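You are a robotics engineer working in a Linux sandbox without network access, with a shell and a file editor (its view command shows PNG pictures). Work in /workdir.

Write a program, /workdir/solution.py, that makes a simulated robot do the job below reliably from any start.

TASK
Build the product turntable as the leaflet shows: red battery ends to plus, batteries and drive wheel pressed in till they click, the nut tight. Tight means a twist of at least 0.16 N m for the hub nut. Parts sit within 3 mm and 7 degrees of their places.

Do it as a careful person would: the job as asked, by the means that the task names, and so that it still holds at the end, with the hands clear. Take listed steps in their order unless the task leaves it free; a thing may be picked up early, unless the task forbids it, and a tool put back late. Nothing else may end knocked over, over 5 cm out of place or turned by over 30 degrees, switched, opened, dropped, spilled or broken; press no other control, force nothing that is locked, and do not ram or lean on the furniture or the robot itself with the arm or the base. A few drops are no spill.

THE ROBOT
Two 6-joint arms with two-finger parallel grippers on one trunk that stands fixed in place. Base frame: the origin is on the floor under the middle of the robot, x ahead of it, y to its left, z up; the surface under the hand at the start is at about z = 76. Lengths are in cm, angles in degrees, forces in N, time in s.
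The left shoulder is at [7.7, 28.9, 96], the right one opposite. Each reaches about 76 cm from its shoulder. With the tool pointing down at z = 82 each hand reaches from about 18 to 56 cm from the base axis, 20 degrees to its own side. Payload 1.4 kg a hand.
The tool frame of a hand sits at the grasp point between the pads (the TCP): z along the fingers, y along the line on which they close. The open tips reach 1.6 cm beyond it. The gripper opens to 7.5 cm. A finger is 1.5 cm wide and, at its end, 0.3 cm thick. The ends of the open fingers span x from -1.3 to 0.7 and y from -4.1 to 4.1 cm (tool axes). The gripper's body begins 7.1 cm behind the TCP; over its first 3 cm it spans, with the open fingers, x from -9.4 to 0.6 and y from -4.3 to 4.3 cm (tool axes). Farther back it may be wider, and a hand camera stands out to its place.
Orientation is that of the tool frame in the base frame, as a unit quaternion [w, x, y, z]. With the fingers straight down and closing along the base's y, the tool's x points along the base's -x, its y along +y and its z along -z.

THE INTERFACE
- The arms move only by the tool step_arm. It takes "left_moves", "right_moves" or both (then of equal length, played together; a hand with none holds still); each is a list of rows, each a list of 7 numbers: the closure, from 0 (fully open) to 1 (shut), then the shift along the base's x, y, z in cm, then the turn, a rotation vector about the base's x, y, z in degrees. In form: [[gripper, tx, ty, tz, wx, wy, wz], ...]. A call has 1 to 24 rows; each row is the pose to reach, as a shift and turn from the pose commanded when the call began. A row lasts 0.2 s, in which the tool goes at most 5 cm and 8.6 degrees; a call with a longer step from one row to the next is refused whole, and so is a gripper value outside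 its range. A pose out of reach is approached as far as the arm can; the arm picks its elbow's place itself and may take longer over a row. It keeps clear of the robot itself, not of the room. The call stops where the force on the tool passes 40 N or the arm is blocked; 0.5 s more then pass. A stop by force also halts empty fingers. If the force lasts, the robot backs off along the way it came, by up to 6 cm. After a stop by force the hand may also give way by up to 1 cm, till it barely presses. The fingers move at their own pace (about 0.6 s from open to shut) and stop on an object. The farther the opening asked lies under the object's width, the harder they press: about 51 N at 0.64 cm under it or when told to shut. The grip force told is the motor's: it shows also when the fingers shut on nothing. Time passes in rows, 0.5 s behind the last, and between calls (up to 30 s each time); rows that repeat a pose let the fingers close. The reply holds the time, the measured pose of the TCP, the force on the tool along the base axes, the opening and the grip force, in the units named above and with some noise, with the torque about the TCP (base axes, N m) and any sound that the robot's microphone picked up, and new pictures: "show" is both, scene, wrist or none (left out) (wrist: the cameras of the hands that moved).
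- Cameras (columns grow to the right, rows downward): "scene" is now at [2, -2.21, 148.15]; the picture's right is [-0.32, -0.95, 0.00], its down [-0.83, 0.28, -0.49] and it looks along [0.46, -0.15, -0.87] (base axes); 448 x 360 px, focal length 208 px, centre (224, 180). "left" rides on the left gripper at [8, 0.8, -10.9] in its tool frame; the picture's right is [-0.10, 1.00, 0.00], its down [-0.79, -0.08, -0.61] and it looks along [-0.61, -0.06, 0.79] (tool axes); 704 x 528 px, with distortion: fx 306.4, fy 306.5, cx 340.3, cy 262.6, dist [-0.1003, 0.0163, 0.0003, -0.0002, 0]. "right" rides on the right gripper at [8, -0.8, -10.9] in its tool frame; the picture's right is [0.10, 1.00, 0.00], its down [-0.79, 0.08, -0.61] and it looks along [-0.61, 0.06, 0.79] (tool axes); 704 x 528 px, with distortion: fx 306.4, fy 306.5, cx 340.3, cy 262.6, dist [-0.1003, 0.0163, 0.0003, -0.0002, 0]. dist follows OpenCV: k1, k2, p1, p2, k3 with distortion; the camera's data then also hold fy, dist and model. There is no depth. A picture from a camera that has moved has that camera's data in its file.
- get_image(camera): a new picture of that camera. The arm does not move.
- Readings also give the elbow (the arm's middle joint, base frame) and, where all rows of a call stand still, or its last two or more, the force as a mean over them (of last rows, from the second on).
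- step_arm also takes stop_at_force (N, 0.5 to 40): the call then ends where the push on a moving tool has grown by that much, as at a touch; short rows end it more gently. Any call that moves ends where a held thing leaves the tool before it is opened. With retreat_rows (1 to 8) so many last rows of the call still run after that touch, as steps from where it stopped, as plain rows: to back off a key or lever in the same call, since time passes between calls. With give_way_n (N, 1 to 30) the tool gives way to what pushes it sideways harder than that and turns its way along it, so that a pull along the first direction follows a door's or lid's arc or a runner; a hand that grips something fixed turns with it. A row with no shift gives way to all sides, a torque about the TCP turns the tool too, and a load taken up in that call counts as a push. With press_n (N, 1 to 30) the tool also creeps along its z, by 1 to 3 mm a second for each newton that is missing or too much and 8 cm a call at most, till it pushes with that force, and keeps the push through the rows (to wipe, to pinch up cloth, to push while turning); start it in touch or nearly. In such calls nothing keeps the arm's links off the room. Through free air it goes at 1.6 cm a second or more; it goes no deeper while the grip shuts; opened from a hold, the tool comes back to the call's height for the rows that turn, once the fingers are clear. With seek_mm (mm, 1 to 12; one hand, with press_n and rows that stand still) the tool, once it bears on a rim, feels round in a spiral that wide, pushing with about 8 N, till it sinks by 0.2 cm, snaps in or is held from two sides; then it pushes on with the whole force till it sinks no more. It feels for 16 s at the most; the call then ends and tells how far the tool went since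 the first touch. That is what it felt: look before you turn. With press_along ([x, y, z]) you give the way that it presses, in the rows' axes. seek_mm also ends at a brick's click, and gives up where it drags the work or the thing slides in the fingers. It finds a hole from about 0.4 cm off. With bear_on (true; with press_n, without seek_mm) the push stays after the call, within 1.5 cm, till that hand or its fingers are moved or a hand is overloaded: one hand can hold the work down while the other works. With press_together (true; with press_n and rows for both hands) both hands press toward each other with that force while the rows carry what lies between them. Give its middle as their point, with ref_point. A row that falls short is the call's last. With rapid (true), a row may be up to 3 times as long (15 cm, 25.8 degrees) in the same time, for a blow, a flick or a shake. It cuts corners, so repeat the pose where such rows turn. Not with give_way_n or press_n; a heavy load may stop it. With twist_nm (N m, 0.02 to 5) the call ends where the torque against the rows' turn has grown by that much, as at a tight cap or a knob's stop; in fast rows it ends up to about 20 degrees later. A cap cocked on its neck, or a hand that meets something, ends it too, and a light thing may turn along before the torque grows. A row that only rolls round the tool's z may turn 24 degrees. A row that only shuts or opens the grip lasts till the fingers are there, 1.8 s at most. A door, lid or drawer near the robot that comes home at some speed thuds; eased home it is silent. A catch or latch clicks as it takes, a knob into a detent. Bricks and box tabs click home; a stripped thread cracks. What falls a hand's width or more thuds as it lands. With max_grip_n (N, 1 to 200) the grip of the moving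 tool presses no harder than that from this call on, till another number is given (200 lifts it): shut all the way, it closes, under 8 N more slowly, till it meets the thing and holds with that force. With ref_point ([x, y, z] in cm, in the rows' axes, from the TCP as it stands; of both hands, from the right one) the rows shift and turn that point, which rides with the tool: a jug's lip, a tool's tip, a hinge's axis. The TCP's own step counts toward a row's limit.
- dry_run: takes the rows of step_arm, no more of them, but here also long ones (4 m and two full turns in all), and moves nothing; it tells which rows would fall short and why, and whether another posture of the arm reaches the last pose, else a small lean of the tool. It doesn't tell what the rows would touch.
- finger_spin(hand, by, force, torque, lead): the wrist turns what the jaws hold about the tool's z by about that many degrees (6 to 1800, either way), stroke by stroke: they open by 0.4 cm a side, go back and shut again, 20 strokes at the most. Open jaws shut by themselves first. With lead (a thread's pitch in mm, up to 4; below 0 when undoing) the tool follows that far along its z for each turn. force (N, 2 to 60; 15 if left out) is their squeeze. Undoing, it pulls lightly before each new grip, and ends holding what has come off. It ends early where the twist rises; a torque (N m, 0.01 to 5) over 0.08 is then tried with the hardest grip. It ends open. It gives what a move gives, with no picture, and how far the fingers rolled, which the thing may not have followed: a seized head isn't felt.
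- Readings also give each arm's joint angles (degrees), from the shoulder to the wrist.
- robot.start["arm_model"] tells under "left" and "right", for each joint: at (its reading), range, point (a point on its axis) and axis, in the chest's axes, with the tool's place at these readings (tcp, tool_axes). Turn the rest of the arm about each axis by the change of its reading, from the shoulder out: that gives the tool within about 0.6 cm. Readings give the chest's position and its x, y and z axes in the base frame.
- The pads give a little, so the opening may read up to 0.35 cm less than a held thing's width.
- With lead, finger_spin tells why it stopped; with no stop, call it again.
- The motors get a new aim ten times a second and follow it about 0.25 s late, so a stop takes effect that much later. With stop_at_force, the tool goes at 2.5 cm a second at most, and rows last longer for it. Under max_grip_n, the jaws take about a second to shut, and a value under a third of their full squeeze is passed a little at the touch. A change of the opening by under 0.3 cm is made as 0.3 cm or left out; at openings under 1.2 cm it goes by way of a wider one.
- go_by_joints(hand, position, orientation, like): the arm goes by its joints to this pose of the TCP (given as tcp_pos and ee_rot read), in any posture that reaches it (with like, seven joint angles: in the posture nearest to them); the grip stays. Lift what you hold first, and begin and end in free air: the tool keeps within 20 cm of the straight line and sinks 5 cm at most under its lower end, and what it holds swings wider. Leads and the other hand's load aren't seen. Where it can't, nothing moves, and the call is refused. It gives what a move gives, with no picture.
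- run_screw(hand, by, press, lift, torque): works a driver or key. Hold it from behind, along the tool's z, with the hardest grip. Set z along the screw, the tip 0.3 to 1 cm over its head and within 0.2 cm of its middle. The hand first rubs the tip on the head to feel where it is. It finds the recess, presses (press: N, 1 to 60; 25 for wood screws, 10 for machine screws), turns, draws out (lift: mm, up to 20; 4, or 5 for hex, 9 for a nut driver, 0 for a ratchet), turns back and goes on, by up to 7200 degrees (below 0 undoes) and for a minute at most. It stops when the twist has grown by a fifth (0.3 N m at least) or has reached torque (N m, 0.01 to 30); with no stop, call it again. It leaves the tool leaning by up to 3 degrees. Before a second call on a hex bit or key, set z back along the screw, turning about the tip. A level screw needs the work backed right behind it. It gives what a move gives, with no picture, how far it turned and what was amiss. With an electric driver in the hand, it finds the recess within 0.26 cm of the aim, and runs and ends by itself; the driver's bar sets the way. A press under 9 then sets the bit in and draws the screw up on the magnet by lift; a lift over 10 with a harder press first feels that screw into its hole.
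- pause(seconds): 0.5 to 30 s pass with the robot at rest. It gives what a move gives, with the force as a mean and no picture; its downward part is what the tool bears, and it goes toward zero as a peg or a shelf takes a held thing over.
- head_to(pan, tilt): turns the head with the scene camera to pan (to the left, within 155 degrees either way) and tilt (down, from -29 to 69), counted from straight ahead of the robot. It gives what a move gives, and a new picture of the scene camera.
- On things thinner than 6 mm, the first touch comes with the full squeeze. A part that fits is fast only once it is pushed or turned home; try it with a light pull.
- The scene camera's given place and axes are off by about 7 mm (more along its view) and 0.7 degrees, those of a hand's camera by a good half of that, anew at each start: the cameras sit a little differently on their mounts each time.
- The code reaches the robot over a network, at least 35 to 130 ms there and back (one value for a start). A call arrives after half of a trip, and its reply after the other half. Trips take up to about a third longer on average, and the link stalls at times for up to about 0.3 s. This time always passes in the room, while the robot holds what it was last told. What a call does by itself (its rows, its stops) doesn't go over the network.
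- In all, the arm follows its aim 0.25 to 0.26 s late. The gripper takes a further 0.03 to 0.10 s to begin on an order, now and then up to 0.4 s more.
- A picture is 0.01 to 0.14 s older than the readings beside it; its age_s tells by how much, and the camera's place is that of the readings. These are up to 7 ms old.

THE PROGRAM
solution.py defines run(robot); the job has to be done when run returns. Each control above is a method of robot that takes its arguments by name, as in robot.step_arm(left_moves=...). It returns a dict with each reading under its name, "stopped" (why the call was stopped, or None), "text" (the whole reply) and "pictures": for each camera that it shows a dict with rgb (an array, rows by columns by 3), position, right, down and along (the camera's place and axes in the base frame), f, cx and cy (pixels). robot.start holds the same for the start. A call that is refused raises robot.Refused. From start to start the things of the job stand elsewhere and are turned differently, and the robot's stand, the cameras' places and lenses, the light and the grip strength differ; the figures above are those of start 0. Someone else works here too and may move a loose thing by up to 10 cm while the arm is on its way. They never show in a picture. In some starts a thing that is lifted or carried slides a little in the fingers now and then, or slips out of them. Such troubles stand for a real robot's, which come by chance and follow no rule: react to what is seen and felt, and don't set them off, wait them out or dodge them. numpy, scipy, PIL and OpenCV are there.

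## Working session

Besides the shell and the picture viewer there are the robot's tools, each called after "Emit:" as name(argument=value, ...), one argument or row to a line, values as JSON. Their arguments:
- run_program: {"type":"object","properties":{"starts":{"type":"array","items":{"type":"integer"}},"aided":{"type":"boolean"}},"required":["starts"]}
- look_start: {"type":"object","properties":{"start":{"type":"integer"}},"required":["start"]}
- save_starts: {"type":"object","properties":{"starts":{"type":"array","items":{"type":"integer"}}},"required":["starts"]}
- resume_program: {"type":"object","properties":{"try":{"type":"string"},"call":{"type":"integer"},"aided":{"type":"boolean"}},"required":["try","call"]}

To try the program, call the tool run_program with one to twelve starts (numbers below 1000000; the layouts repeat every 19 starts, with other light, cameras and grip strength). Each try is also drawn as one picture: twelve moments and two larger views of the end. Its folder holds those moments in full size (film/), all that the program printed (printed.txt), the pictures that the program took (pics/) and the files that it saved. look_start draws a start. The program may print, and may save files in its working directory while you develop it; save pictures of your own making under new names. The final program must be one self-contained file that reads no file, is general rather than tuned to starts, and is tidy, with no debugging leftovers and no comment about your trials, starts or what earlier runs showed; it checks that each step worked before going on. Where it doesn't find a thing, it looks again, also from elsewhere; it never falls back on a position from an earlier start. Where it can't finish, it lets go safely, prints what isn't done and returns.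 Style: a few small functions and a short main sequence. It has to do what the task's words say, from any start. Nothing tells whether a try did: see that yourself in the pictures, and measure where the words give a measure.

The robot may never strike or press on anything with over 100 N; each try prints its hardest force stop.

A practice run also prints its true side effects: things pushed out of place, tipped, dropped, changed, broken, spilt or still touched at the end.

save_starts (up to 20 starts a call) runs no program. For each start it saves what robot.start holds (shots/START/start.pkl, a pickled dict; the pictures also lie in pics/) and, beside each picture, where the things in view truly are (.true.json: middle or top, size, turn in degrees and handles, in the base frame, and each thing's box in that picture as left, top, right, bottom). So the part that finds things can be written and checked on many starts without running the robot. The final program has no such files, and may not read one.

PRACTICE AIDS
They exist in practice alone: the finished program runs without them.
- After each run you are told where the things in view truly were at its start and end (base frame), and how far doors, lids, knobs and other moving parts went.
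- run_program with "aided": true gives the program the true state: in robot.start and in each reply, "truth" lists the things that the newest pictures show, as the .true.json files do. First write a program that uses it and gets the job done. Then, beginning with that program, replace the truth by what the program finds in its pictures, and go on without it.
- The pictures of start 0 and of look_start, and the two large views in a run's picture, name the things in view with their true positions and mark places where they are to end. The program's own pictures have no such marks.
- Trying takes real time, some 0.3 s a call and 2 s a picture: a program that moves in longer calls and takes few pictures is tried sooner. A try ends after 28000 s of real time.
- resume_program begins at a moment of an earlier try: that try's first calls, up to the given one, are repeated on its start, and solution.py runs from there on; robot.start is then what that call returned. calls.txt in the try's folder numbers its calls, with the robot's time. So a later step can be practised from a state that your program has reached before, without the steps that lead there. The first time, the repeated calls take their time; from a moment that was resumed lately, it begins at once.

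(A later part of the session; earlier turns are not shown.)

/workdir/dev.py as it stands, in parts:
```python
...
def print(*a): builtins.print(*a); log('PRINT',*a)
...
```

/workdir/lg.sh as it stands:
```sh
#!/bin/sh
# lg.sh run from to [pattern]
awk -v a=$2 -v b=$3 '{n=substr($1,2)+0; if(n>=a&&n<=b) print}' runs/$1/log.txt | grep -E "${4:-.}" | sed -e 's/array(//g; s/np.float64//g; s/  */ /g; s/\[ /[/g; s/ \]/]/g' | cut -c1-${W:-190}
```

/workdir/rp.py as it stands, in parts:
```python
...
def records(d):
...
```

```bash
cd /workdir; python3 end.py '053_*' | cut -c1-250; grep -n "STATE" runs/053_start177/log.txt runs/053_start188/log.txt; awk '/STATE 8/{f=1} f' runs/053_start177/log.txt | grep -v -E "\] (sink|settled)" | head -120 | cut -c1-230
```

```text
053_start171 n=681 | batt 1.1 y-1 @681 | batt 0.9 y0 @681 | moto 0.7 t0 @681 | driv 0.7 t0 @681 | roll 1.2 y-1 @374 | roll 0.5 y0 @681 | roll 1.0 y-0 @374 | plat 1.0 t0 @681 | hub  0.2 t0 @681 | plin 1.0 t0 @681 
053_start173 n=728 | batt 0.7 y1 @728 | batt 0.6 y-1 @728 | moto 0.7 t0 @728 | driv 0.7 t0 @728 | roll 1.3 y1 @381 | roll 1.1 y0 @381 | roll 0.6 y-0 @381 | plat 0.0 t0 @728 | hub  0.2 t0 @728 | plin 1.4 t0 @728 
053_start176 n=713 | batt 0.7 y0 @713 | batt 0.8 y0 @713 | moto 0.4 t0 @713 | driv 0.4 t0 @713 | roll 0.3 y0 @348 | roll 1.0 y0 @381 | roll 0.9 y-0 @713 | plat 0.0 t0 @713 | hub  0.2 t0 @713 | plin 1.0 t0 @713 
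053_start177 n=713 | batt 0.6 y0 @713 | batt 0.7 y0 @713 | moto 2.2 t2 @713 | driv 2.2 t2 @713 | roll 1.2 y1 @713 | roll 1.6 y0 @713 | roll 1.0 y-0 @713 | plat 1.4 t2 @713 | hub  6.3 t2 @413 | plin0 MISSING 
053_start178 n=676 | batt 0.9 y0 @676 | batt 0.8 y0 @676 | moto 0.5 t0 @676 | driv 0.5 t0 @676 | roll 0.6 y1 @676 | roll 0.7 y0 @676 | roll 1.1 y-0 @676 | plat 1.0 t0 @676 | hub  0.2 t0 @676 | plin 1.4 t0 @676 
053_start179 n=752 | batt 0.7 y-1 @752 | batt 1.3 y0 @752 | moto 1.1 t0 @752 | driv 1.1 t0 @752 | roll 1.0 y0 @752 | roll 1.0 y0 @436 | roll 0.7 y-0 @434 | plat 1.0 t0 @752 | hub  0.2 t0 @752 | plin 1.0 t0 @752 
053_start180 n=677 | batt 0.8 y0 @677 | batt 0.7 y0 @677 | moto 0.8 t0 @677 | driv 0.8 t0 @677 | roll 0.5 y0 @377 | roll 1.1 y0 @377 | roll 0.4 y-0 @377 | plat 0.0 t0 @677 | hub  0.2 t0 @677 | plin 1.4 t0 @677 
053_start182 n=741 | batt 0.7 y0 @741 | batt 1.1 y0 @741 | moto 0.3 t0 @741 | driv 0.3 t0 @741 | roll 1.3 y0 @741 | roll 0.1 y0 @741 | roll 1.1 y-0 @741 | plat 0.0 t0 @741 | hub  0.2 t0 @741 | plin 1.0 t0 @741 
053_start188 n=847 | batt 0.5 y1 @847 | batt 0.5 y0 @847 | moto 0.2 t0 @847 | driv 0.2 t0 @847 | roll 0.7 y0 @847 | roll 0.1 y0 @776 | roll 1.1 y-0 @402 | plat 0.0 t0 @847 | hub  19.9 t70 @483 | plin0 MISSING 
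053_start194 n=838 | batt 0.8 y1 @418 | batt 0.7 y0 @418 | moto 0.7 t0 @838 | driv 0.2 t0 @418 | roll 0.5 y0 @780 | roll 1.1 y0 @426 | roll 0.8 y-0 @418 | plat 0.0 t0 @838 | hub  0.2 t0 @838 | plin 1.4 t0 @838 
053_start207 n=761 | batt 0.5 y2 @761 | batt 0.5 y0 @761 | moto 0.2 t0 @761 | driv 0.2 t0 @761 | roll 0.3 y1 @761 | roll 1.5 y0 @761 | roll 1.2 y1 @761 | plat 0.0 t0 @761 | hub  0.2 t0 @761 | plin 1.4 t0 @761 
053_start219 n=951 | batt 0.8 y0 @951 | batt 0.5 y0 @563 | moto 0.7 t0 @951 | driv 0.7 t0 @903 | roll 0.5 y0 @563 | roll 1.2 y0 @563 | roll 0.1 y-0 @563 | plat 0.0 t0 @951 | hub  0.2 t0 @951 | plin 1.0 t0 @951 
runs/053_start177/log.txt:13:[28] STATE 0 call 28 cpu 77 wall 469
runs/053_start177/log.txt:43:[62] STATE 1 call 62 cpu 83 wall 561
runs/053_start177/log.txt:73:[97] STATE 2 call 97 cpu 140 wall 835
runs/053_start177/log.txt:103:[132] STATE 3 call 132 cpu 148 wall 906
runs/053_start177/log.txt:139:[173] STATE 4 call 173 cpu 152 wall 980
runs/053_start177/log.txt:188:[231] STATE 5 call 231 cpu 179 wall 1156
runs/053_start177/log.txt:218:[263] STATE 6 call 263 cpu 183 wall 1216
runs/053_start177/log.txt:248:[299] STATE 7 call 299 cpu 186 wall 1265
runs/053_start177/log.txt:312:[374] STATE 8 call 374 cpu 197 wall 1380
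runs/053_start188/log.txt:13:[27] STATE 0 call 27 cpu 77 wall 455
runs/053_start188/log.txt:42:[59] STATE 1 call 59 cpu 111 wall 688
runs/053_start188/log.txt:86:[127] STATE 2 call 127 cpu 122 wall 818
runs/053_start188/log.txt:126:[170] STATE 3 call 170 cpu 140 wall 942
runs/053_start188/log.txt:175:[227] STATE 4 call 227 cpu 146 wall 1044
runs/053_start188/log.txt:209:[262] STATE 5 call 262 cpu 151 wall 1108
runs/053_start188/log.txt:239:[296] STATE 6 call 296 cpu 155 wall 1167
runs/053_start188/log.txt:287:[355] STATE 7 call 355 cpu 178 wall 1308
runs/053_start188/log.txt:324:[400] STATE 8 call 400 cpu 184 wall 1385
runs/053_start188/log.txt:344:[429] STATE nut call 429 cpu 191 wall 1443
runs/053_start188/log.txt:370:[466] STATE 8 call 466 cpu 195 wall 1501
[374] STATE 8 call 374 cpu 197 wall 1380
[378] inspect hub nut [(array([57.43, 25.79, 77.42]), array([0.02, 0.03, 1.  ]), 0.8), (array([57.44, 25.76, 77.38]), array([0.03, 0.04, 1.  ]), 0.8)]
[380] inspect hub nut [(array([57.59, 25.91, 77.45]), array([-0.05, -0.01,  1.  ]), 0.72), (array([57.61, 25.93, 77.41]), array([-0.05, -0.01,  1.  ]), 0.71)]
[380] readings [(3, np.float64(9.0)), (177, np.float64(4.7)), (2, np.float64(9.0)), (178, np.float64(4.8))]
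[380] fused [57.47 25.85 77.5 ] [-0.03  0.01  1.  ] 0.75 [([58.2, 24.8, 77.5], -24.0, 0)]
[380] plan hub nut to 0 left grip 6 take 0.6 end 0.3 total 0.8 direct 0.8 [45.14 -1.06 84.89] [-0. -0.  1.]
[383] see_part 0.8 [0.08 0.05 0.13] 0.0
[386] see_part 0.86 [0.02 0.19 0.01] 0.5
[388] at part [ 0.05 -0.06  0.09  0.23 -0.13 -0.26] [ 5.2 -1.6  0.4]
[389] width 2.85 2.95
[391] hold 0.83 [-0.02  0.01  0.07 -0.   -0.   -0.  ] [-0.03  0.01  1.14]
[393] hold 0.91 [-0.02  0.01  0.02 -0.   -0.   -0.  ] [-0.01  0.02  1.11]
[393] base 0.87 [0.07 0.07 0.1  0.12 0.14 0.12]
[396] hold 0.88 [-0.03 -0.    0.03 -0.   -0.   -0.  ] [-0.    0.01  1.11]
[396] base 0.89 [-0.2   0.11 -0.09 -0.2   0.13 -0.14]
[396] miss [-0.04 -0.29 -0.36] [-0.39  0.15  0.12] [(array([-0.03, -0.4 ,  8.7 ]), 2)]
[406] hold 0.76 [-0.    0.    0.07 -0.   -0.   -0.  ] [-0.02  0.01  1.07]
[406] base 0.86 [ 0.12 -0.1  -0.2  -0.14 -0.11  0.14]
[406] peck 0 hub nut aim [-0.02  0.03] at [-0.06  0.09  0.23] chance 0.47 err [-0.02  0.09  0.12] ray [ 0.18 -0.54 -0.82] [(array([0., 0., 8.]), 0)]
[409] hold 0.86 [-0.02 -0.   -0.02  0.   -0.   -0.  ] [-0.04  0.    1.14]
[409] base 0.87 [-0.02 -0.35  0.24  0.05  0.86 -0.11]
[409] miss [-0.46 -0.12 -1.22] [-0.6   1.23  0.22] [(array([ 0.1 , -0.01,  8.  ]), 1)]
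[413] PRINT Trying again: the left arm doesn't get to its aim.
[424] base 0.78 [-9.64  7.5  -0.2  -0.01  1.01 11.07]
[427] inspect hub nut [(array([57.31, 25.84, 77.66]), array([0.02, 0.02, 1.  ]), 0.83), (array([57.31, 25.84, 77.67]), array([0.01, 0.02, 1.  ]), 0.83)]
[429] inspect hub nut [(array([57.28, 25.89, 77.55]), array([ 0.01, -0.  ,  1.  ]), 0.74), (array([57.3 , 25.9 , 77.53]), array([ 0.01, -0.  ,  1.  ]), 0.75)]
[429] readings [(2, np.float64(9.5)), (178, np.float64(6.2)), (2, np.float64(9.4)), (178, np.float64(6.1))]
[429] fused [57.3  25.85 77.56] [0.01 0.   1.  ] 0.79 [([58.1, 24.6, 77.5], -30.0, 0)]
[429] plan hub nut to 0 left grip 4 take 1.0 end 0.7 total 1.8 direct 1.8 [51.38  9.03 84.89] [ 0.01 -0.03  1.  ]
[431] see_part 0.73 [-0.01  0.11 -0.11] 0.0
[433] see_part 0.74 [-0.04  0.02 -0.08] 0.1
[436] at part [ 0.05 -0.13 -0.02 -0.01  0.44 -0.29] [-2.1 -0.2  0.7]
[437] width 2.77 2.95
[439] hold 0.68 [-0.06 -0.01 -0.05 -0.   -0.   -0.  ] [ 0.14 -0.01  1.51]
[440] >> step_arm stopped in row 7 (left hand): the held thing left the tool; the commanded pose is now the measured one heard: thud / stopped in row 7 (left hand): the held thing left the tool; the commanded pose is now the measu
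[440] PRINT Trying again: the left arm didn't finish a move: stopped in row 7 (left hand): the held thing left the tool; the commanded pose is now the measured one.
[446] base 0.83 [ 0.12 -0.03  0.02 -0.08 -0.52 -0.18]
[448] inspect hub nut []
[451] inspect hub nut []
[453] inspect hub nut []
[453] fused False False 0 []
[459] found hub nut 3.13 [49.42 27.56 76.96] [-0.02 -0.06 -1.  ]
[461] inspect hub nut [(array([49.41, 27.51, 76.29]), array([-0.06,  0.01, -1.  ]), 0.6), (array([48.53, 27.32, 76.88]), array([-0.55, -0.08,  0.83]), 0.32), (array([50.23, 27.42, 76.61]), array([-0.09,  0.48,  0.87]), 0.41), (arr
[463] inspect hub nut [(array([49.22, 27.63, 76.6 ]), array([ 0.  , -0.03, -1.  ]), 0.62), (array([49.13, 26.77, 76.92]), array([-0.08, -0.01, -1.  ]), np.float64(0.3)), (array([49.11, 27.51, 76.7 ]), array([-0.01, -0.05,  1.  ]),
[463] readings [(15, np.float64(6.6)), (164, np.float64(8.3)), (179, np.float64(9.0)), (1, np.float64(7.3))]
[463] fused [49.23 27.66 76.61] [-0.   -0.03 -1.  ] 0.66 [([50.1, 26.5, 76.7], -64.0, 180)]
[463] plan hub nut to 101 left grip 13 take 14.7 end 4.9 total 39.9 direct inf [34.8   7.81 78.26] [-0. -1.  0.]
[465] see_part 0.64 [ 0.12 -0.23  0.02] 0.0
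[467] see_part 0.6 [-0.13  0.11 -0.  ] 0.1
[476] at part [-0.55 -0.25  0.05  0.29 -1.16 -0.64] [-0.2  0.5  2.6]
[476] PRINT Trying again: the fingers don't get round the hub nut.
[482] base 0.82 [ 0.09 -0.13 -0.09 -0.17 -0.06 -0.17]
[484] inspect hub nut [(array([49.45, 27.46, 76.59]), array([-0.19,  0.11,  0.97]), 0.71), (array([49.94, 27.26, 76.47]), array([0.39, 0.36, 0.85]), 0.35), (array([48.66, 27.34, 76.63]), array([-0.61, -0.06,  0.79]), 0.32), (array
[486] inspect hub nut [(array([49.2 , 27.66, 76.5 ]), array([-0.01, -0.01, -1.  ]), 0.61), (array([49.28, 27.22, 76.84]), array([-0.01,  0.14, -0.99]), 0.34), (array([49.26, 27.68, 76.43]), array([-0.02,  0.01, -1.  ]), 0.58)]
[486] readings [(16, np.float64(7.5)), (162, np.float64(8.1)), (178, np.float64(8.8)), (0, np.float64(7.8))]
[486] fused [49.17 27.62 76.65] [-0.01 -0.02 -1.  ] 0.64 [([50.1, 26.5, 76.7], -64.0, 180)]
[486] plan hub nut to 101 left grip 13 take 13.0 end 4.9 total 37.1 direct inf [34.8   7.81 78.26] [-0. -1.  0.]
[488] see_part 0.63 [ 0.01 -0.27 -0.02] 0.0
[490] see_part 0.52 [ 0.04  0.21 -0.01] 0.2
[500] at part [-0.57 -0.4   0.01  0.51 -1.41 -0.54] [ 0.5 -1.1  2.6]
[500] PRINT Trying again: the fingers don't get round the hub nut.
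[506] base 0.86 [ 0.    0.03 -0.    0.14  0.06  0.  ]
[508] inspect hub nut [(array([49.14, 27.67, 76.51]), array([0.  , 0.01, 1.  ]), 0.74), (array([50.26, 27.19, 76.21]), array([-0.08, -0.11,  0.99]), 0.35), (array([48.92, 27.33, 76.62]), array([-0.56, -0.06,  0.83]), 0.31), (array
[510] inspect hub nut [(array([49.2 , 27.67, 76.55]), array([ 0., -0., -1.]), 0.64), (array([49.35, 27.2 , 76.76]), array([ 0.01,  0.07, -1.  ]), 0.35), (array([49.29, 27.7 , 76.42]), array([-0.01,  0.  , -1.  ]), 0.58)]
[510] readings [(1, np.float64(8.2)), (179, np.float64(9.1)), (179, np.float64(9.1)), (0, np.float64(8.2))]
[510] fused [49.16 27.63 76.71] [ 0.   -0.01 -1.  ] 0.67 [([50.1, 26.5, 76.7], -64.0, 180)]
[510] plan hub nut to 101 left grip 13 take 20.4 end 4.9 total 40.3 direct inf [34.8   7.81 78.26] [-0. -1.  0.]
[512] see_part 0.74 [-0.08  0.16 -0.09] 0.1
[514] see_part 0.66 [-0.19 -0.15  0.04] 0.1
[517] at part [-0.06  0.07  0.03 -0.07 -0.07 -0.08] [ 0.6 -0.3 -2.2]
[518] width 0.0 2.95
[518] PRINT Trying again: the hub nut isn't held as it should be.
[524] base 0.84 [-0.22  0.1  -0.02  0.09  0.37  0.19]
[526] inspect hub nut [(array([51.03, 27.6 , 76.38]), array([-0.01, -0.01,  1.  ]), 0.79), (array([50.29, 27.07, 77.05]), array([-0.56,  0.01,  0.83]), np.float64(0.34)), (array([51.48, 26.27, 76.58]), array([-0.34,  0.45,  0.82])
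[528] inspect hub nut [(array([51.34, 27.76, 76.21]), array([-0.04, -0.03, -1.  ]), 0.57), (array([50.35, 27.1 , 76.93]), array([-0.02, -0.  , -1.  ]), 0.36), (array([50.69, 26.48, 76.81]), array([ 0.42, -0.34,  0.84]), np.float64
[528] readings [(1, np.float64(8.5)), (179, np.float64(9.5)), (179, np.float64(9.0)), (1, np.float64(8.4))]
[528] fused [51.11 27.55 76.59] [ 0.01 -0.   -1.  ] 0.69 [([52.0, 26.4, 76.7], -61.0, 180)]
[528] plan hub nut to 101 left grip 13 take 26.4 end 4.9 total 49.5 direct inf [34.8   7.81 78.26] [-0. -1.  0.]
[531] see_part 0.77 [-0.08  0.27 -0.07] 0.1
[533] see_part 0.71 [-0.12 -0.13  0.05] 0.1
[535] at part [ 0.2  -0.03  0.03  0.38  0.09 -0.36] [-3.1 -0.9  1.1]
[536] width 0.0 2.95
[536] PRINT Trying again: the hub nut isn't held as it should be.
[542] base 0.85 [ 0.14  0.   -0.   -0.04 -0.04 -0.18]
[544] inspect hub nut [(array([52.55, 27.59, 76.42]), array([-0.,  0.,  1.]), 0.72), (array([51.9 , 26.7 , 77.16]), array([-0.44,  0.42,  0.8 ]), np.float64(0.29)), (array([53.37, 26.49, 76.38]), array([0.14, 0.53, 0.84]), np.floa
[546] inspect hub nut [(array([52.93, 27.78, 76.25]), array([ 0.04, -0.02, -1.  ]), 0.57), (array([52.22, 26.88, 76.7 ]), array([ 0.02, -0.04, -1.  ]), np.float64(0.29)), (array([52.72, 26.67, 76.91]), array([ 0.43, -0.4 ,  0.81])
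[546] readings [(0, np.float64(7.6)), (180, np.float64(9.0)), (179, np.float64(9.0)), (1, np.float64(8.2))]
[546] fused [52.72 27.57 76.59] [ 0.03  0.   -1.  ] 0.62 [([53.5, 26.3, 76.7], -74.0, 180)]
[546] plan hub nut to 101 left grip 13 take 31.7 end 4.9 total 57.6 direct inf [34.8   7.81 78.26] [-0. -1.  0.]
[549] see_part 0.72 [-0.24  0.24 -0.19] 0.7
[551] see_part 0.66 [0.09 0.   0.1 ] 0.2
[555] at part [ 0.2  -0.13  0.1  -0.04 -0.08 -0.09] [2.5 2.  0.3]
[556] width 0.0 2.95
[556] PRINT Trying again: the hub nut isn't held as it should be.
[562] base 0.84 [ 0.42  0.09  0.14  0.12 -0.16 -0.38]
[564] inspect hub nut [(array([52.7 , 26.51, 75.94]), array([-0.02, -0.03, -1.  ]), 0.61), (array([52.13, 26.5 , 77.11]), array([-0.6 ,  0.06,  0.79]), np.float64(0.29)), (array([52.62, 26.44, 76.3 ]), array([0.02, 0.45, 0.89]), 0
[566] inspect hub nut [(array([52.79, 27.13, 76.09]), array([-0.02, -0.08, -1.  ]), 0.58), (array([52.03, 26.55, 76.7 ]), array([ 0.  , -0.01, -1.  ]), 0.32), (array([52.9 , 27.16, 76.04]), array([ 0.05, -0.1 , -0.99]), 0.57)]
[566] readings [(179, np.float64(9.4)), (1, np.float64(7.9)), (164, np.float64(8.3)), (14, np.float64(7.5))]
[566] fused [52.42 27.03 76.7 ] [ 0.   -0.04 -1.  ] 0.68 [([53.4, 25.9, 76.7], -76.0, 180)]
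[566] plan hub nut to 101 left grip 13 take 39.2 end 4.9 total 58.8 direct inf [34.8   7.81 78.26] [-0. -1.  0.]
[568] see_part 0.65 [ 0.15 -0.22 -0.06] 0.2
[570] see_part 0.56 [ 0.06  0.21 -0.01] 0.2
[576] at part [-1.11 -0.46  0.02  0.82 -2.16 -1.06] [-1.2 -1.1  3.9]
[576] PRINT Trying again: the fingers don't get round the hub nut.
[582] base 0.83 [ 0.15 -0.16 -0.14 -0.25 -0.13 -0.17]
[584] inspect hub nut [(array([52.75, 26.75, 76.09]), array([-0.06, -0.05, -1.  ]), 0.58), (array([53.02, 26.15, 76.49]), array([-0.54, -0.03,  0.84]), np.float64(0.29)), (array([52.75, 25.96, 76.53]), array([0.39, 0.41, 0.82]), n
[586] inspect hub nut [(array([52.72, 27.18, 76.21]), array([ 0.04,  0.02, -1.  ]), 0.53), (array([52.27, 26.14, 76.94]), array([ 0.03,  0.07, -1.  ]), np.float64(0.32)), (array([52.76, 27.22, 76.18]), array([ 0.02, -0.04, -1.  ])
[586] readings [(175, np.float64(7.8)), (12, np.float64(7.2)), (168, np.float64(8.1)), (12, np.float64(7.5))]
[586] fused [52.62 26.94 76.58] [ 0.03 -0.13 -0.99] 0.55 [([53.4, 25.9, 76.7], -76.0, 180)]
[586] plan hub nut to 101 left grip 13 take 53.1 end 4.9 total 72.1 direct inf [34.8   7.81 78.26] [-0. -1.  0.]
[588] see_part 0.56 [ 0.3  -0.19 -0.03] 0.1
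[590] see_part 0.47 [ 0.06  0.27 -0.02] 0.2
[596] at part [-1.   -0.45  0.07  0.83 -1.98 -0.84] [-0.1  0.5  3.6]
[596] PRINT Trying again: the fingers don't get round the hub nut.
[602] base 0.86 [ 0.03 -0.02  0.02 -0.13 -0.05  0.  ]
[604] inspect hub nut [(array([52.76, 26.65, 75.98]), array([-0.06, -0.05, -1.  ]), 0.6), (array([52.77, 25.96, 76.49]), array([0.43, 0.41, 0.8 ]), np.float64(0.28)), (array([52.79, 26.62, 76.01]), array([-0.03, -0.1 , -1.  ]), 0.
[606] inspect hub nut [(array([52.73, 27.25, 76.08]), array([ 0.06,  0.02, -1.  ]), 0.58), (array([52.38, 26.16, 76.69]), array([ 0.08,  0.  , -1.  ]), np.float64(0.33)), (array([52.64, 27.18, 76.63]), array([-0.51, -0.09,  0.86])
[606] readings [(170, np.float64(8.4)), (15, np.float64(7.7)), (29, np.float64(6.6)), (168, np.float64(7.2))]
[606] fused [52.56 26.86 76.53] [-0.06 -0.17 -0.98] 0.59 [([53.4, 25.9, 76.7], -76.0, 180)]
[606] plan hub nut to 101 left grip 13 take 52.8 end 4.9 total 77.4 direct inf [34.8   7.81 78.26] [-0. -1.  0.]
```

```bash
cd /workdir && W=200 ./lg.sh 053_start177 396 425; cat z3.py; cat > t78.py <<'E'
from dv import *
import sys
d='runs/'+sys.argv[1]; a0,a1=map(int,sys.argv[2:4])
for i,(k,a,o) in enumerate(records(d)):
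    if a0<=i<=a1:
        s='left' if 'left_moves' in a or a.get('camera')=='left' or a.get('hand')=='left' else 'right'
        print(i,k,s,len(a.get(s+'_moves',[])),np.round(a.get(s+'_moves',[[0]])[-1],2),o.get(s+'_tcp_pos'),o.get(s+'_ft_force'),o.get(s+'_width'),o.get('heard') or '',[(t['name'][:9],t['centre'],t['yaw'],t['tilt']) for t in o.get('truth') or [] if t['name'] in sys.argv[4:]])
E
python3 t78.py 053_start177 396 425 'hub nut' 'turntable base' | cut -c1-260
```

```text
[396] hold 0.88 [-0.03 -0. 0.03 -0. -0. -0.] [-0. 0.01 1.11]
[396] base 0.89 [-0.2 0.11 -0.09 -0.2 0.13 -0.14]
[396] miss [-0.04 -0.29 -0.36] [-0.39 0.15 0.12] [([-0.03, -0.4 , 8.7]), 2)]
[400] settled 4 [-0.17 0.04 -0.18]
[401] sink 0.77 [-0.03 0.03 0.35] [-4.7 3.6 -0.5]
[402] sink 0.27 [-0. 0.03 0.14] [-3.6 3.7 0.7]
[403] sink -0.23 [-0.01 -0.07 0.16] [5.2 -5.6 5.3]
[404] sink -0.73 [-0.03 -0.04 0.04] [0.5 0.1 5.1]
[405] sink -1.23 [0. -0.05 0.01] [1.8 -3.6 8.3]
[406] hold 0.76 [-0. 0. 0.07 -0. -0. -0.] [-0.02 0.01 1.07]
[406] base 0.86 [0.12 -0.1 -0.2 -0.14 -0.11 0.14]
[406] peck 0 hub nut aim [-0.02 0.03] at [-0.06 0.09 0.23] chance 0.47 err [-0.02 0.09 0.12] ray [0.18 -0.54 -0.82] [([0., 0., 8.]), 0)]
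[409] hold 0.86 [-0.02 -0. -0.02 0. -0. -0.] [-0.04 0. 1.14]
[409] base 0.87 [-0.02 -0.35 0.24 0.05 0.86 -0.11]
[409] miss [-0.46 -0.12 -1.22] [-0.6 1.23 0.22] [([0.1 , -0.01, 8.]), 1)]
[413] PRINT Trying again: the left arm doesn't get to its aim.
[415] sink 1.0 [-0.15 0.04 0.82] [3.2 -0.2 -0.9]
[416] sink 0.5 [-0.2 -0.05 0.41] [4.4 -0.8 3.8]
[417] sink 0.0 [-0.2 0.02 0.34] [-2.3 0.8 3.7]
[418] sink -0.5 [-0.21 0.1 0.35] [-0.6 -0.5 4.8]
[424] base 0.78 [-9.64 7.5 -0.2 -0.01 1.01 11.07]
from dv import *
S=source(); d=rundir(sys.argv[1]); rec=records(d); b=S.load_state(None,d+'/state_0.pkl')
for c in map(int,sys.argv[2:]):
    k,a,o=rec[c]; side=[x for x in a if x.endswith('moves')][0][:-6]; arm=b.arms[side=='right']; arm.note(o)
    T=arm.pose; print(c,side,'tcp',T[:3,3],'z',T[:3,2],'x',T[:3,0],'elbow',o[side+'_elbow'],'q',o[side+'_joint angles'],'F',o[side+'_ft_force'],len(a[side+'_moves']),np.array(a[side+'_moves'][-1]))
    P=S.apply(T,S.gripper_corners(arm.width)); print('   min x corner',P[P[:,0].argmin()],'min z',P[P[:,2].argmin()],'cam',(T@arm.mount)[:3,3],'wrist',S.apply(T,arm.chain.wrist_in_tool))
396 get_image left 0 [0] None None None  [('turntable', [45.4, -1.7, 80.7], -85.0, 0), ('hub nut', [45.0, -1.7, 85.5], -69.0, 2)]
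397 step_arm left 1 [ 1.    0.11  0.23 -0.58  0.69  0.88 -0.01] [45.22, -2.27, 87.65] [-4.5, 3.9, -1.3] 2.85  [('turntable', [45.4, -1.7, 80.7], -85.0, 0), ('hub nut', [45.3, -1.9, 86.1], -69.0, 2)]
398 step_arm left 1 [ 1.   -0.06  0.06 -0.42  0.22  0.16 -0.02] [45.08, -2.14, 87.28] [-6.8, 7.4, -1.2] 2.85  [('turntable', [45.4, -1.7, 80.7], -85.0, 0), ('hub nut', [45.2, -1.7, 85.7], -69.0, 2)]
399 step_arm left 1 [ 1.    0.04 -0.02 -0.03  0.06  0.25 -0.02] [45.1, -2.16, 87.27] [-4.5, 4.1, -0.9] 2.85  [('turntable', [45.4, -1.7, 80.7], -85.0, 0), ('hub nut', [45.2, -1.7, 85.7], -69.0, 2)]
400 step_arm left 1 [ 1.   -0.01  0.02  0.05 -0.01  0.1  -0.04] [45.11, -2.15, 87.29] [-3.2, 3.1, -0.9] 2.85  [('turntable', [45.4, -1.7, 80.7], -85.0, 0), ('hub nut', [45.2, -1.7, 85.7], -69.0, 2)]
401 step_arm left 2 [ 1.   -0.1  -0.01 -0.95 -0.02  0.06  0.06] [45.25, -2.15, 86.55] [-4.7, 3.6, -0.5] 2.85  [('turntable', [45.4, -1.7, 80.7], -85.0, 0), ('hub nut', [45.4, -1.7, 85.1], -69.0, 2)]
402 step_arm left 1 [ 1.    0.05 -0.24  0.57 -1.1  -0.7  -0.07] [45.28, -2.15, 86.34] [-3.6, 3.7, 0.7] 2.81  [('turntable', [45.4, -1.7, 80.7], -85.0, 0), ('hub nut', [45.4, -1.7, 84.8], -71.0, 0)]
403 step_arm left 2 [ 1.   -0.14  0.06 -0.97  0.76  0.17 -0.18] [45.27, -2.25, 86.37] [5.2, -5.6, 5.3] 2.81  [('turntable', [45.4, -1.7, 80.7], -85.0, 0), ('hub nut', [45.4, -1.7, 84.8], -71.0, 0)]
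404 step_arm left 2 [ 1.   -0.11  0.14 -1.23  0.38  0.8   0.11] [45.25, -2.22, 86.25] [0.5, 0.1, 5.1] 2.81  [('turntable', [45.4, -1.7, 80.7], -85.0, 0), ('hub nut', [45.4, -1.7, 84.8], -71.0, 0)]
405 step_arm left 1 [ 1.   -0.01  0.02 -0.52 -0.21  0.2   0.1 ] [45.28, -2.23, 86.22] [1.8, -3.6, 8.3] 2.81  [('turntable', [45.4, -1.7, 80.7], -85.0, 0), ('hub nut', [45.4, -1.7, 84.8], -71.0, 0)]
406 get_image left 0 [0] None None None  [('turntable', [45.4, -1.7, 80.7], -85.0, 0), ('hub nut', [45.4, -1.7, 84.8], -71.0, 0)]
407 step_arm left 6 [ 1.    0.22 -0.28  3.98 -1.26 -1.51  0.32] [45.02, -2.22, 86.51] [3.3, -2.2, -5.6] 2.81  [('turntable', [45.2, -1.7, 80.8], -84.0, 0), ('hub nut', [45.2, -1.7, 84.8], -73.0, 0)]
408 step_arm left 2 [ 1.    0.03 -0.35 -0.99  1.52  0.99 -0.23] [44.96, -2.41, 86.45] [-6.7, 6.1, -2.9] 2.81  [('turntable', [45.2, -1.7, 80.8], -84.0, 1), ('hub nut', [45.2, -1.8, 84.9], -73.0, 1)]
409 get_image left 0 [0] None None None  [('turntable', [45.2, -1.7, 80.8], -84.0, 1), ('hub nut', [45.2, -1.8, 84.9], -73.0, 1)]
410 step_arm left 1 [ 1.   -0.45 -0.25  0.23  0.84  0.05  0.21] [44.85, -2.47, 86.5] [-7.5, 10.0, -5.2] 2.81  [('turntable', [45.2, -1.7, 80.9], -84.0, 1), ('hub nut', [45.2, -1.8, 84.9], -73.0, 1)]
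411 step_arm left 3 [ 1.    0.19 -0.2   1.45 -1.19 -1.22 -0.54] [44.95, -2.58, 86.67] [4.8, -2.5, -2.5] 2.81  [('turntable', [45.2, -1.8, 80.9], -84.0, 1), ('hub nut', [45.2, -1.8, 84.9], -73.0, 1)]
412 step_arm left 1 [ 1.    0.03 -0.07  0.28 -0.12 -0.31 -0.19] [44.88, -2.47, 86.62] [-6.6, 6.8, -9.1] 2.81  [('turntable', [45.2, -1.8, 80.9], -84.0, 1), ('hub nut', [45.2, -1.9, 84.9], -73.0, 1)]
413 step_arm left 1 [ 1.    0.24 -0.28  0.32 -0.66 -0.84 -0.05] [44.92, -2.53, 86.67] [-4.0, 5.5, -9.0] 2.81  [('turntable', [45.2, -1.8, 80.9], -84.0, 1), ('hub nut', [45.2, -1.9, 84.9], -74.0, 2)]
414 step_arm left 20 [ 1.   12.34 28.29 -9.97 -2.04  1.68 45.42] [57.99, 24.7, 80.06] [3.8, -0.1, 0.7] 2.77  [('turntable', [51.6, 8.3, 80.9], -74.0, 2), ('hub nut', [58.0, 24.5, 78.8], -30.0, 3)]
415 step_arm left 2 [ 1.    0.44  0.08  0.74  0.6  -1.48 -0.55] [57.97, 24.78, 79.63] [3.2, -0.2, -0.9] 2.77  [('turntable', [51.6, 8.3, 80.9], -74.0, 2), ('hub nut', [58.0, 24.6, 78.2], -30.0, 3)]
416 step_arm left 3 [ 1.   -0.27 -0.12 -1.38  0.09  0.95 -0.15] [57.92, 24.69, 79.22] [4.4, -0.8, 3.8] 2.77  [('turntable', [51.7, 8.3, 80.9], -74.0, 2), ('hub nut', [58.0, 24.6, 78.0], -30.0, 3)]
417 step_arm left 1 [ 1.    0.07 -0.01 -0.63 -0.59  0.05  0.16] [57.92, 24.76, 79.15] [-2.3, 0.8, 3.7] 2.77  [('turntable', [51.7, 8.3, 80.9], -74.0, 2), ('hub nut', [58.0, 24.6, 78.0], -30.0, 3)]
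418 step_arm left 1 [ 1.   -0.13  0.07 -0.6   0.37  0.2  -0.08] [57.91, 24.84, 79.16] [-0.6, -0.5, 4.8] 2.77  [('turntable', [51.7, 8.3, 80.9], -74.0, 2), ('hub nut', [58.0, 24.6, 78.0], -30.0, 3)]
419 step_arm left 3 [ 1.    0.02 -0.07  1.73 -0.2  -0.38  0.19] [57.92, 24.77, 79.28] [-2.5, -0.2, 1.6] 2.77  [('turntable', [51.7, 8.3, 80.9], -74.0, 2), ('hub nut', [58.0, 24.6, 78.0], -30.0, 3)]
420 step_arm left 2 [ 0.53  0.    0.    0.   -0.    0.   -0.  ] [58.07, 24.73, 79.33] [1.6, -0.2, 0.3] 3.57  [('turntable', [51.7, 8.3, 80.9], -74.0, 2), ('hub nut', [58.1, 24.6, 77.5], -30.0, 0)]
421 step_arm left 7 [ 0.53  0.32 -0.07  4.05 -0.28 -1.33 -0.  ] [57.9, 24.78, 81.79] [-1.8, 0.4, -1.4] 3.57  [('turntable', [51.7, 8.3, 80.9], -74.0, 2), ('hub nut', [58.1, 24.6, 77.5], -30.0, 0)]
422 step_arm left 21 [  0.53 -31.26  20.06  14.7   -5.53   2.43 103.63] [27.04, 44.74, 97.72] [3.3, 1.4, 0.2] 3.57  [('turntable', [51.7, 8.3, 80.9], -74.0, 2), ('hub nut', [58.1, 24.6, 77.5], -30.0, 0)]
423 step_arm right 19 [  0.    15.92  41.82  -6.18   2.57 -10.15  36.29] [41.23, -3.74, 92.17] [-3.6, -3.0, 0.2] 7.49  [('turntable', [51.7, 8.3, 80.9], -74.0, 2), ('hub nut', [58.1, 24.6, 77.5], -30.0, 0)]
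424 get_image right 0 [0] None None None  [('turntable', [51.7, 8.3, 80.9], -74.0, 2), ('hub nut', [58.1, 24.6, 77.5], -30.0, 0)]
425 step_arm right 18 [  0.   -16.3  -41.77   6.26  -2.79  11.13 -35.61] [25.71, -45.48, 98.12] [4.2, -1.8, 0.7] 7.49  [('turntable', [51.7, 8.3, 80.9], -74.0, 2), ('hub nut', [58.1, 24.6, 77.5], -30.0, 0)]
```

```bash
cd /workdir && awk '/STATE 8/{f=1} f' runs/053_start188/log.txt | grep -v -E "\] (sink|settled|tw|inspect)" | head -100 | cut -c1-230
```

```text
[400] STATE 8 call 400 cpu 184 wall 1385
[405] readings [(3, np.float64(8.5)), (173, np.float64(6.0)), (3, np.float64(8.5)), (174, np.float64(6.0))]
[405] fused [38.8   0.08 77.81] [-0.01  0.01  1.  ] 0.67 [([38.3, 0.1, 77.5], 112.0, 0)]
[405] plan hub nut to 0 right grip 7 take 0.3 end 0.4 total 0.7 direct 0.7 [51.25 -6.96 84.91] [-0.01 -0.02  1.  ]
[409] see_part 0.75 [ 0.1   0.17 -0.26] 0.0
[412] see_part 0.77 [-0.06 -0.01 -0.28] 0.0
[416] at part [ 0.03  0.14 -0.2  -0.29 -0.04  0.01] [-0.7 -1.3  2.5]
[417] width 2.79 2.95
[419] hold 0.61 [-0.3   0.    0.59 -0.   -0.    0.  ] [0.29 0.   1.05]
[421] hold 0.25 [-0.88 -0.83 -0.39 -3.07  3.81 -1.17] [ 1.1  -0.83  1.55]
[421] PRINT Trying again: the hub nut has shifted in the fingers.
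[422] >> step_arm stopped in row 1 (right hand): the held thing left the tool; the commanded pose is now the measured one stopped in row 1 (right hand): the held thing left the tool; the commanded pose is now the measured one
[428] base 0.73 [ 0.09 -0.07 -0.03 -0.81 -0.67  0.  ]
[429] base 0.77 [ 0.   -0.    0.01  0.02 -0.04  0.  ]
[429] confirm 0.37 [-0.07  0.05  0.04] [-0.08 -0.14  0.02] [(array([-0.3,  0.4,  8.2]), 39)]
[429] STATE nut call 429 cpu 191 wall 1443
[429] stroke right 14 16
[431] base 0.78 [ 0.1   0.04 -0.09  0.4  -0.51 -0.01]
[440] turns 0.36 2.83 [([50.9, -7.2, 85.0], 3.0, 43), ([50.5, -6.8, 80.7], -90.0, 0)]
[445] base 0.73 [-0.07  0.1   0.11  0.18  0.05 -0.18]
[451] PRINT Trying again: the hub nut isn't between the fingers.
[456] base 0.8 [-0.15 -0.25 -0.06 -0.55  0.16  0.32]
[457] base 0.79 [-0.    0.    0.01 -0.01 -0.    0.  ]
[457] confirm 0.29 [ 0.27  0.05 -0.09] [-0.49 -0.4  -0.47] [(array([1.7, 0.3, 7.8]), 90)]
[459] base 0.81 [-0.11  0.07  0.03  0.01  0.5   0.17]
[459] confirm 0.25 [ 0.39 -0.13 -0.05] [-1.13 -0.97 -0.73] [(array([1.7, 0.3, 7.8]), 90)]
[461] base 0.76 [ 0.28  0.15 -0.    0.36 -0.65 -0.19]
[461] confirm 0.28 [ 0.46  0.51 -0.2 ] [ 0.84 -0.92 -0.97] [(array([1.7, 0.3, 7.8]), 90)]
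[462] base 0.76 [-0.   -0.   -0.   -0.    0.01 -0.02]
[462] confirm 0.29 [ 0.49  0.52 -0.22] [ 0.83 -1.54 -1.  ] [(array([1.7, 0.3, 7.8]), 90)]
[464] base 0.82 [-0.22 -0.13 -0.02 -0.3   0.51  0.14]
[464] confirm 0.36 [ 0.44 -0.24 -0.14] [-1.27 -1.17 -0.95] [(array([1.7, 0.3, 7.8]), 90)]
[466] base 0.77 [ 0.27  0.11 -0.01  0.28 -0.69 -0.19]
[466] confirm 0.25 [ 0.43  0.51 -0.18] [ 0.58 -1.19 -0.97] [(array([1.7, 0.3, 7.8]), 90)]
[466] STATE 8 call 466 cpu 195 wall 1501
[470] readings [(25, np.float64(5.7)), (155, np.float64(6.4)), (0, np.float64(5.9)), (173, np.float64(5.5))]
[470] fused [51.54 -8.69 84.84] [ 0.37  0.33 -0.87] 0.47 [([50.8, -8.5, 84.6], 43.0, 90)]
[470] plan hub nut to 101 left grip 19 take 2.5 end 4.5 total 21.7 direct inf [ 40.81 -12.48  78.26] [-0. -1.  0.]
[474] see_part 0.44 [-0.15 -0.24 -0.08] 0.8
[476] see_part 0.48 [-0.1  -0.04  0.11] 0.4
[481] at part [ 0.02  0.07 -0.   -0.13 -0.06  0.07] [1.4 0.3 0.8]
[482] width 1.48 2.95
[482] PRINT Trying again: the hub nut isn't held as it should be.
[488] base 0.83 [-0.23 -0.22 -0.12 -0.33  0.53  0.35]
[492] readings [(172, np.float64(5.1)), (7, np.float64(4.0)), (33, np.float64(3.8)), (149, np.float64(4.1))]
[492] fused [52.77 -9.57 85.16] [ 0.07 -0.12 -0.99] 0.48 []
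[492] plan hub nut to 131 right grip 19 take 2.0 end 4.2 total 20.7 direct inf [42.01 15.12 78.26] [0. 1. 0.]
[494] see_part 0.24 [-0.66  1.11  0.2 ] 3.9
[494] PRINT Trying again: the hub nut isn't where it was.
[499] base 0.83 [ 0.01  0.05  0.1   0.14 -0.03  0.01]
[503] readings [(37, np.float64(4.3)), (133, np.float64(6.2)), (175, np.float64(7.7)), (11, np.float64(7.0))]
[503] fused [ 55.08 -10.57  83.33] [-0.03  0.02 -1.  ] 0.67 [([54.9, -10.2, 82.4], 60.0, 180)]
[503] plan hub nut to 131 right grip 19 take 4.9 end 4.2 total 25.1 direct inf [42.01 15.12 78.26] [0. 1. 0.]
[506] see_part 0.69 [ 0.5   0.11 -0.47] 1.4
[510] see_part 0.73 [-0.09  0.5  -0.28] 1.1
[515] at part [-0.17 -0.08  0.07 -0.04 -0.14  0.22] [-10.    1.5   1.1]
[516] width 2.75 2.95
[518] hold 0.84 [-0.01 -0.01  0.04 -0.   -0.    0.  ] [0.   0.01 1.69]
[533] readings [(28, np.float64(4.0)), (147, np.float64(5.2)), (33, np.float64(4.1)), (147, np.float64(4.3))]
[533] fused [41.71 15.51 78.85] [ 0.39  0.41 -0.83] 0.37 [([41.5, 15.1, 78.2], 180.0, 90)]
[533] plan hub nut to 101 left grip 19 take 2.3 end 6.2 total 24.0 direct inf [ 40.81 -12.48  78.26] [-0. -1.  0.]
[535] see_part 0.3 [ 0.06 -0.   -0.01] 0.0
[537] see_part 0.3 [ 0.1   0.01 -0.25] 0.0
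[541] at part [ 0.01  0.03  0.04  0.03 -0.01  0.04] [ 3.2  0.  -1. ]
[542] width 1.44 2.95
[542] PRINT Trying again: the hub nut isn't held as it should be.
[548] base 0.81 [ 0.01 -0.05 -0.05 -0.08 -0.02 -0.01]
[553] readings [(174, np.float64(4.0)), (10, np.float64(3.5)), (174, np.float64(3.4)), (11, np.float64(3.4))]
[553] fused [41.43 15.24 77.95] [-0.03  0.06 -1.  ] 0.3 [([41.2, 15.4, 78.2], -133.0, 90)]
[559] found hub nut 1.44 [41.43 15.52 77.58] [ 0.04 -0.03 -1.  ]
[563] readings [(33, np.float64(3.5)), (149, np.float64(3.5)), (173, np.float64(3.9)), (6, np.float64(4.4))]
[563] fused [41.6  15.53 78.  ] [ 0.12 -0.1   0.99] 0.3 [([41.2, 15.4, 78.2], -133.0, 90)]
[593] found hub nut 1.79 [60.86 40.08 77.85] [-0.07 -0.05  1.  ]
[598] readings [(36, np.float64(4.5)), (144, np.float64(5.1)), (40, np.float64(4.1)), (139, np.float64(4.9))]
[598] fused [62.5  41.01 77.47] [ 0.61  0.08 -0.79] 0.32 []
[612] found hub nut 1.62 [52.04 -6.76 83.05] [ 0.01 -0.02  1.  ]
[617] readings [(36, np.float64(4.0)), (141, np.float64(4.3)), (34, np.float64(4.0)), (145, np.float64(4.0))]
[617] fused [51.59 -6.08 83.08] [ 0.64  0.   -0.77] 0.29 []
[617] PRINT Trying again: the hub nut wasn't found.
[619] base 0.81 [ 0.01 -0.03  0.02 -0.02 -0.09 -0.02]
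[625] found hub nut 0.6 [ 64.29 -10.59  78.88] [-0.62  0.08  0.78]
[654] found hub nut 1.93 [60.51 39.92 78.06] [-0.4   0.34  0.85]
[662] readings [(44, np.float64(5.8)), (131, np.float64(6.9)), (19, np.float64(6.6)), (149, np.float64(5.8))]
[662] fused [62.27 40.77 78.51] [ 0.47  0.48 -0.74] 0.3 []
[676] found hub nut 1.62 [52.22 -6.51 82.81] [ 0.08 -0.   -1.  ]
[681] readings [(36, np.float64(4.3)), (149, np.float64(4.3)), (31, np.float64(4.1)), (145, np.float64(3.7))]
[681] fused [52.35 -6.2  81.91] [-0.33 -0.44  0.84] 0.34 []
[681] PRINT Trying again: the hub nut wasn't found.
[683] base 0.81 [-0.01  0.07  0.06  0.14  0.14 -0.01]
[689] found hub nut 0.59 [ 64.33 -10.53  78.85] [-0.62  0.07  0.78]
[718] found hub nut 1.25 [72.69 -6.11 77.55] [-0.08 -0.   -1.  ]
[724] readings [(171, np.float64(4.2)), (7, np.float64(4.2)), (166, np.float64(4.5)), (15, np.float64(4.8))]
[724] fused [74.03 -3.9  76.99] [ 0.22 -0.02  0.98] 0.33 []
[737] found hub nut 1.23 [58.97 -9.98 83.22] [-0.01 -0.04 -1.  ]
[744] readings [(178, np.float64(2.2)), (3, np.float64(1.9))]
[744] fused [55.78 -8.96 78.9 ] [ 0.02 -0.02 -1.  ] 0.28 []
[744] PRINT Trying again: the hub nut wasn't found.
[746] base 0.81 [-0.13 -0.06  0.02 -0.09  0.23  0.18]
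[752] found hub nut 0.58 [ 62.96 -12.77  78.73] [-0.03  0.58  0.81]
[781] found hub nut 1.49 [86.34 21.64 78.06] [-0.05 -0.03  1.  ]
```

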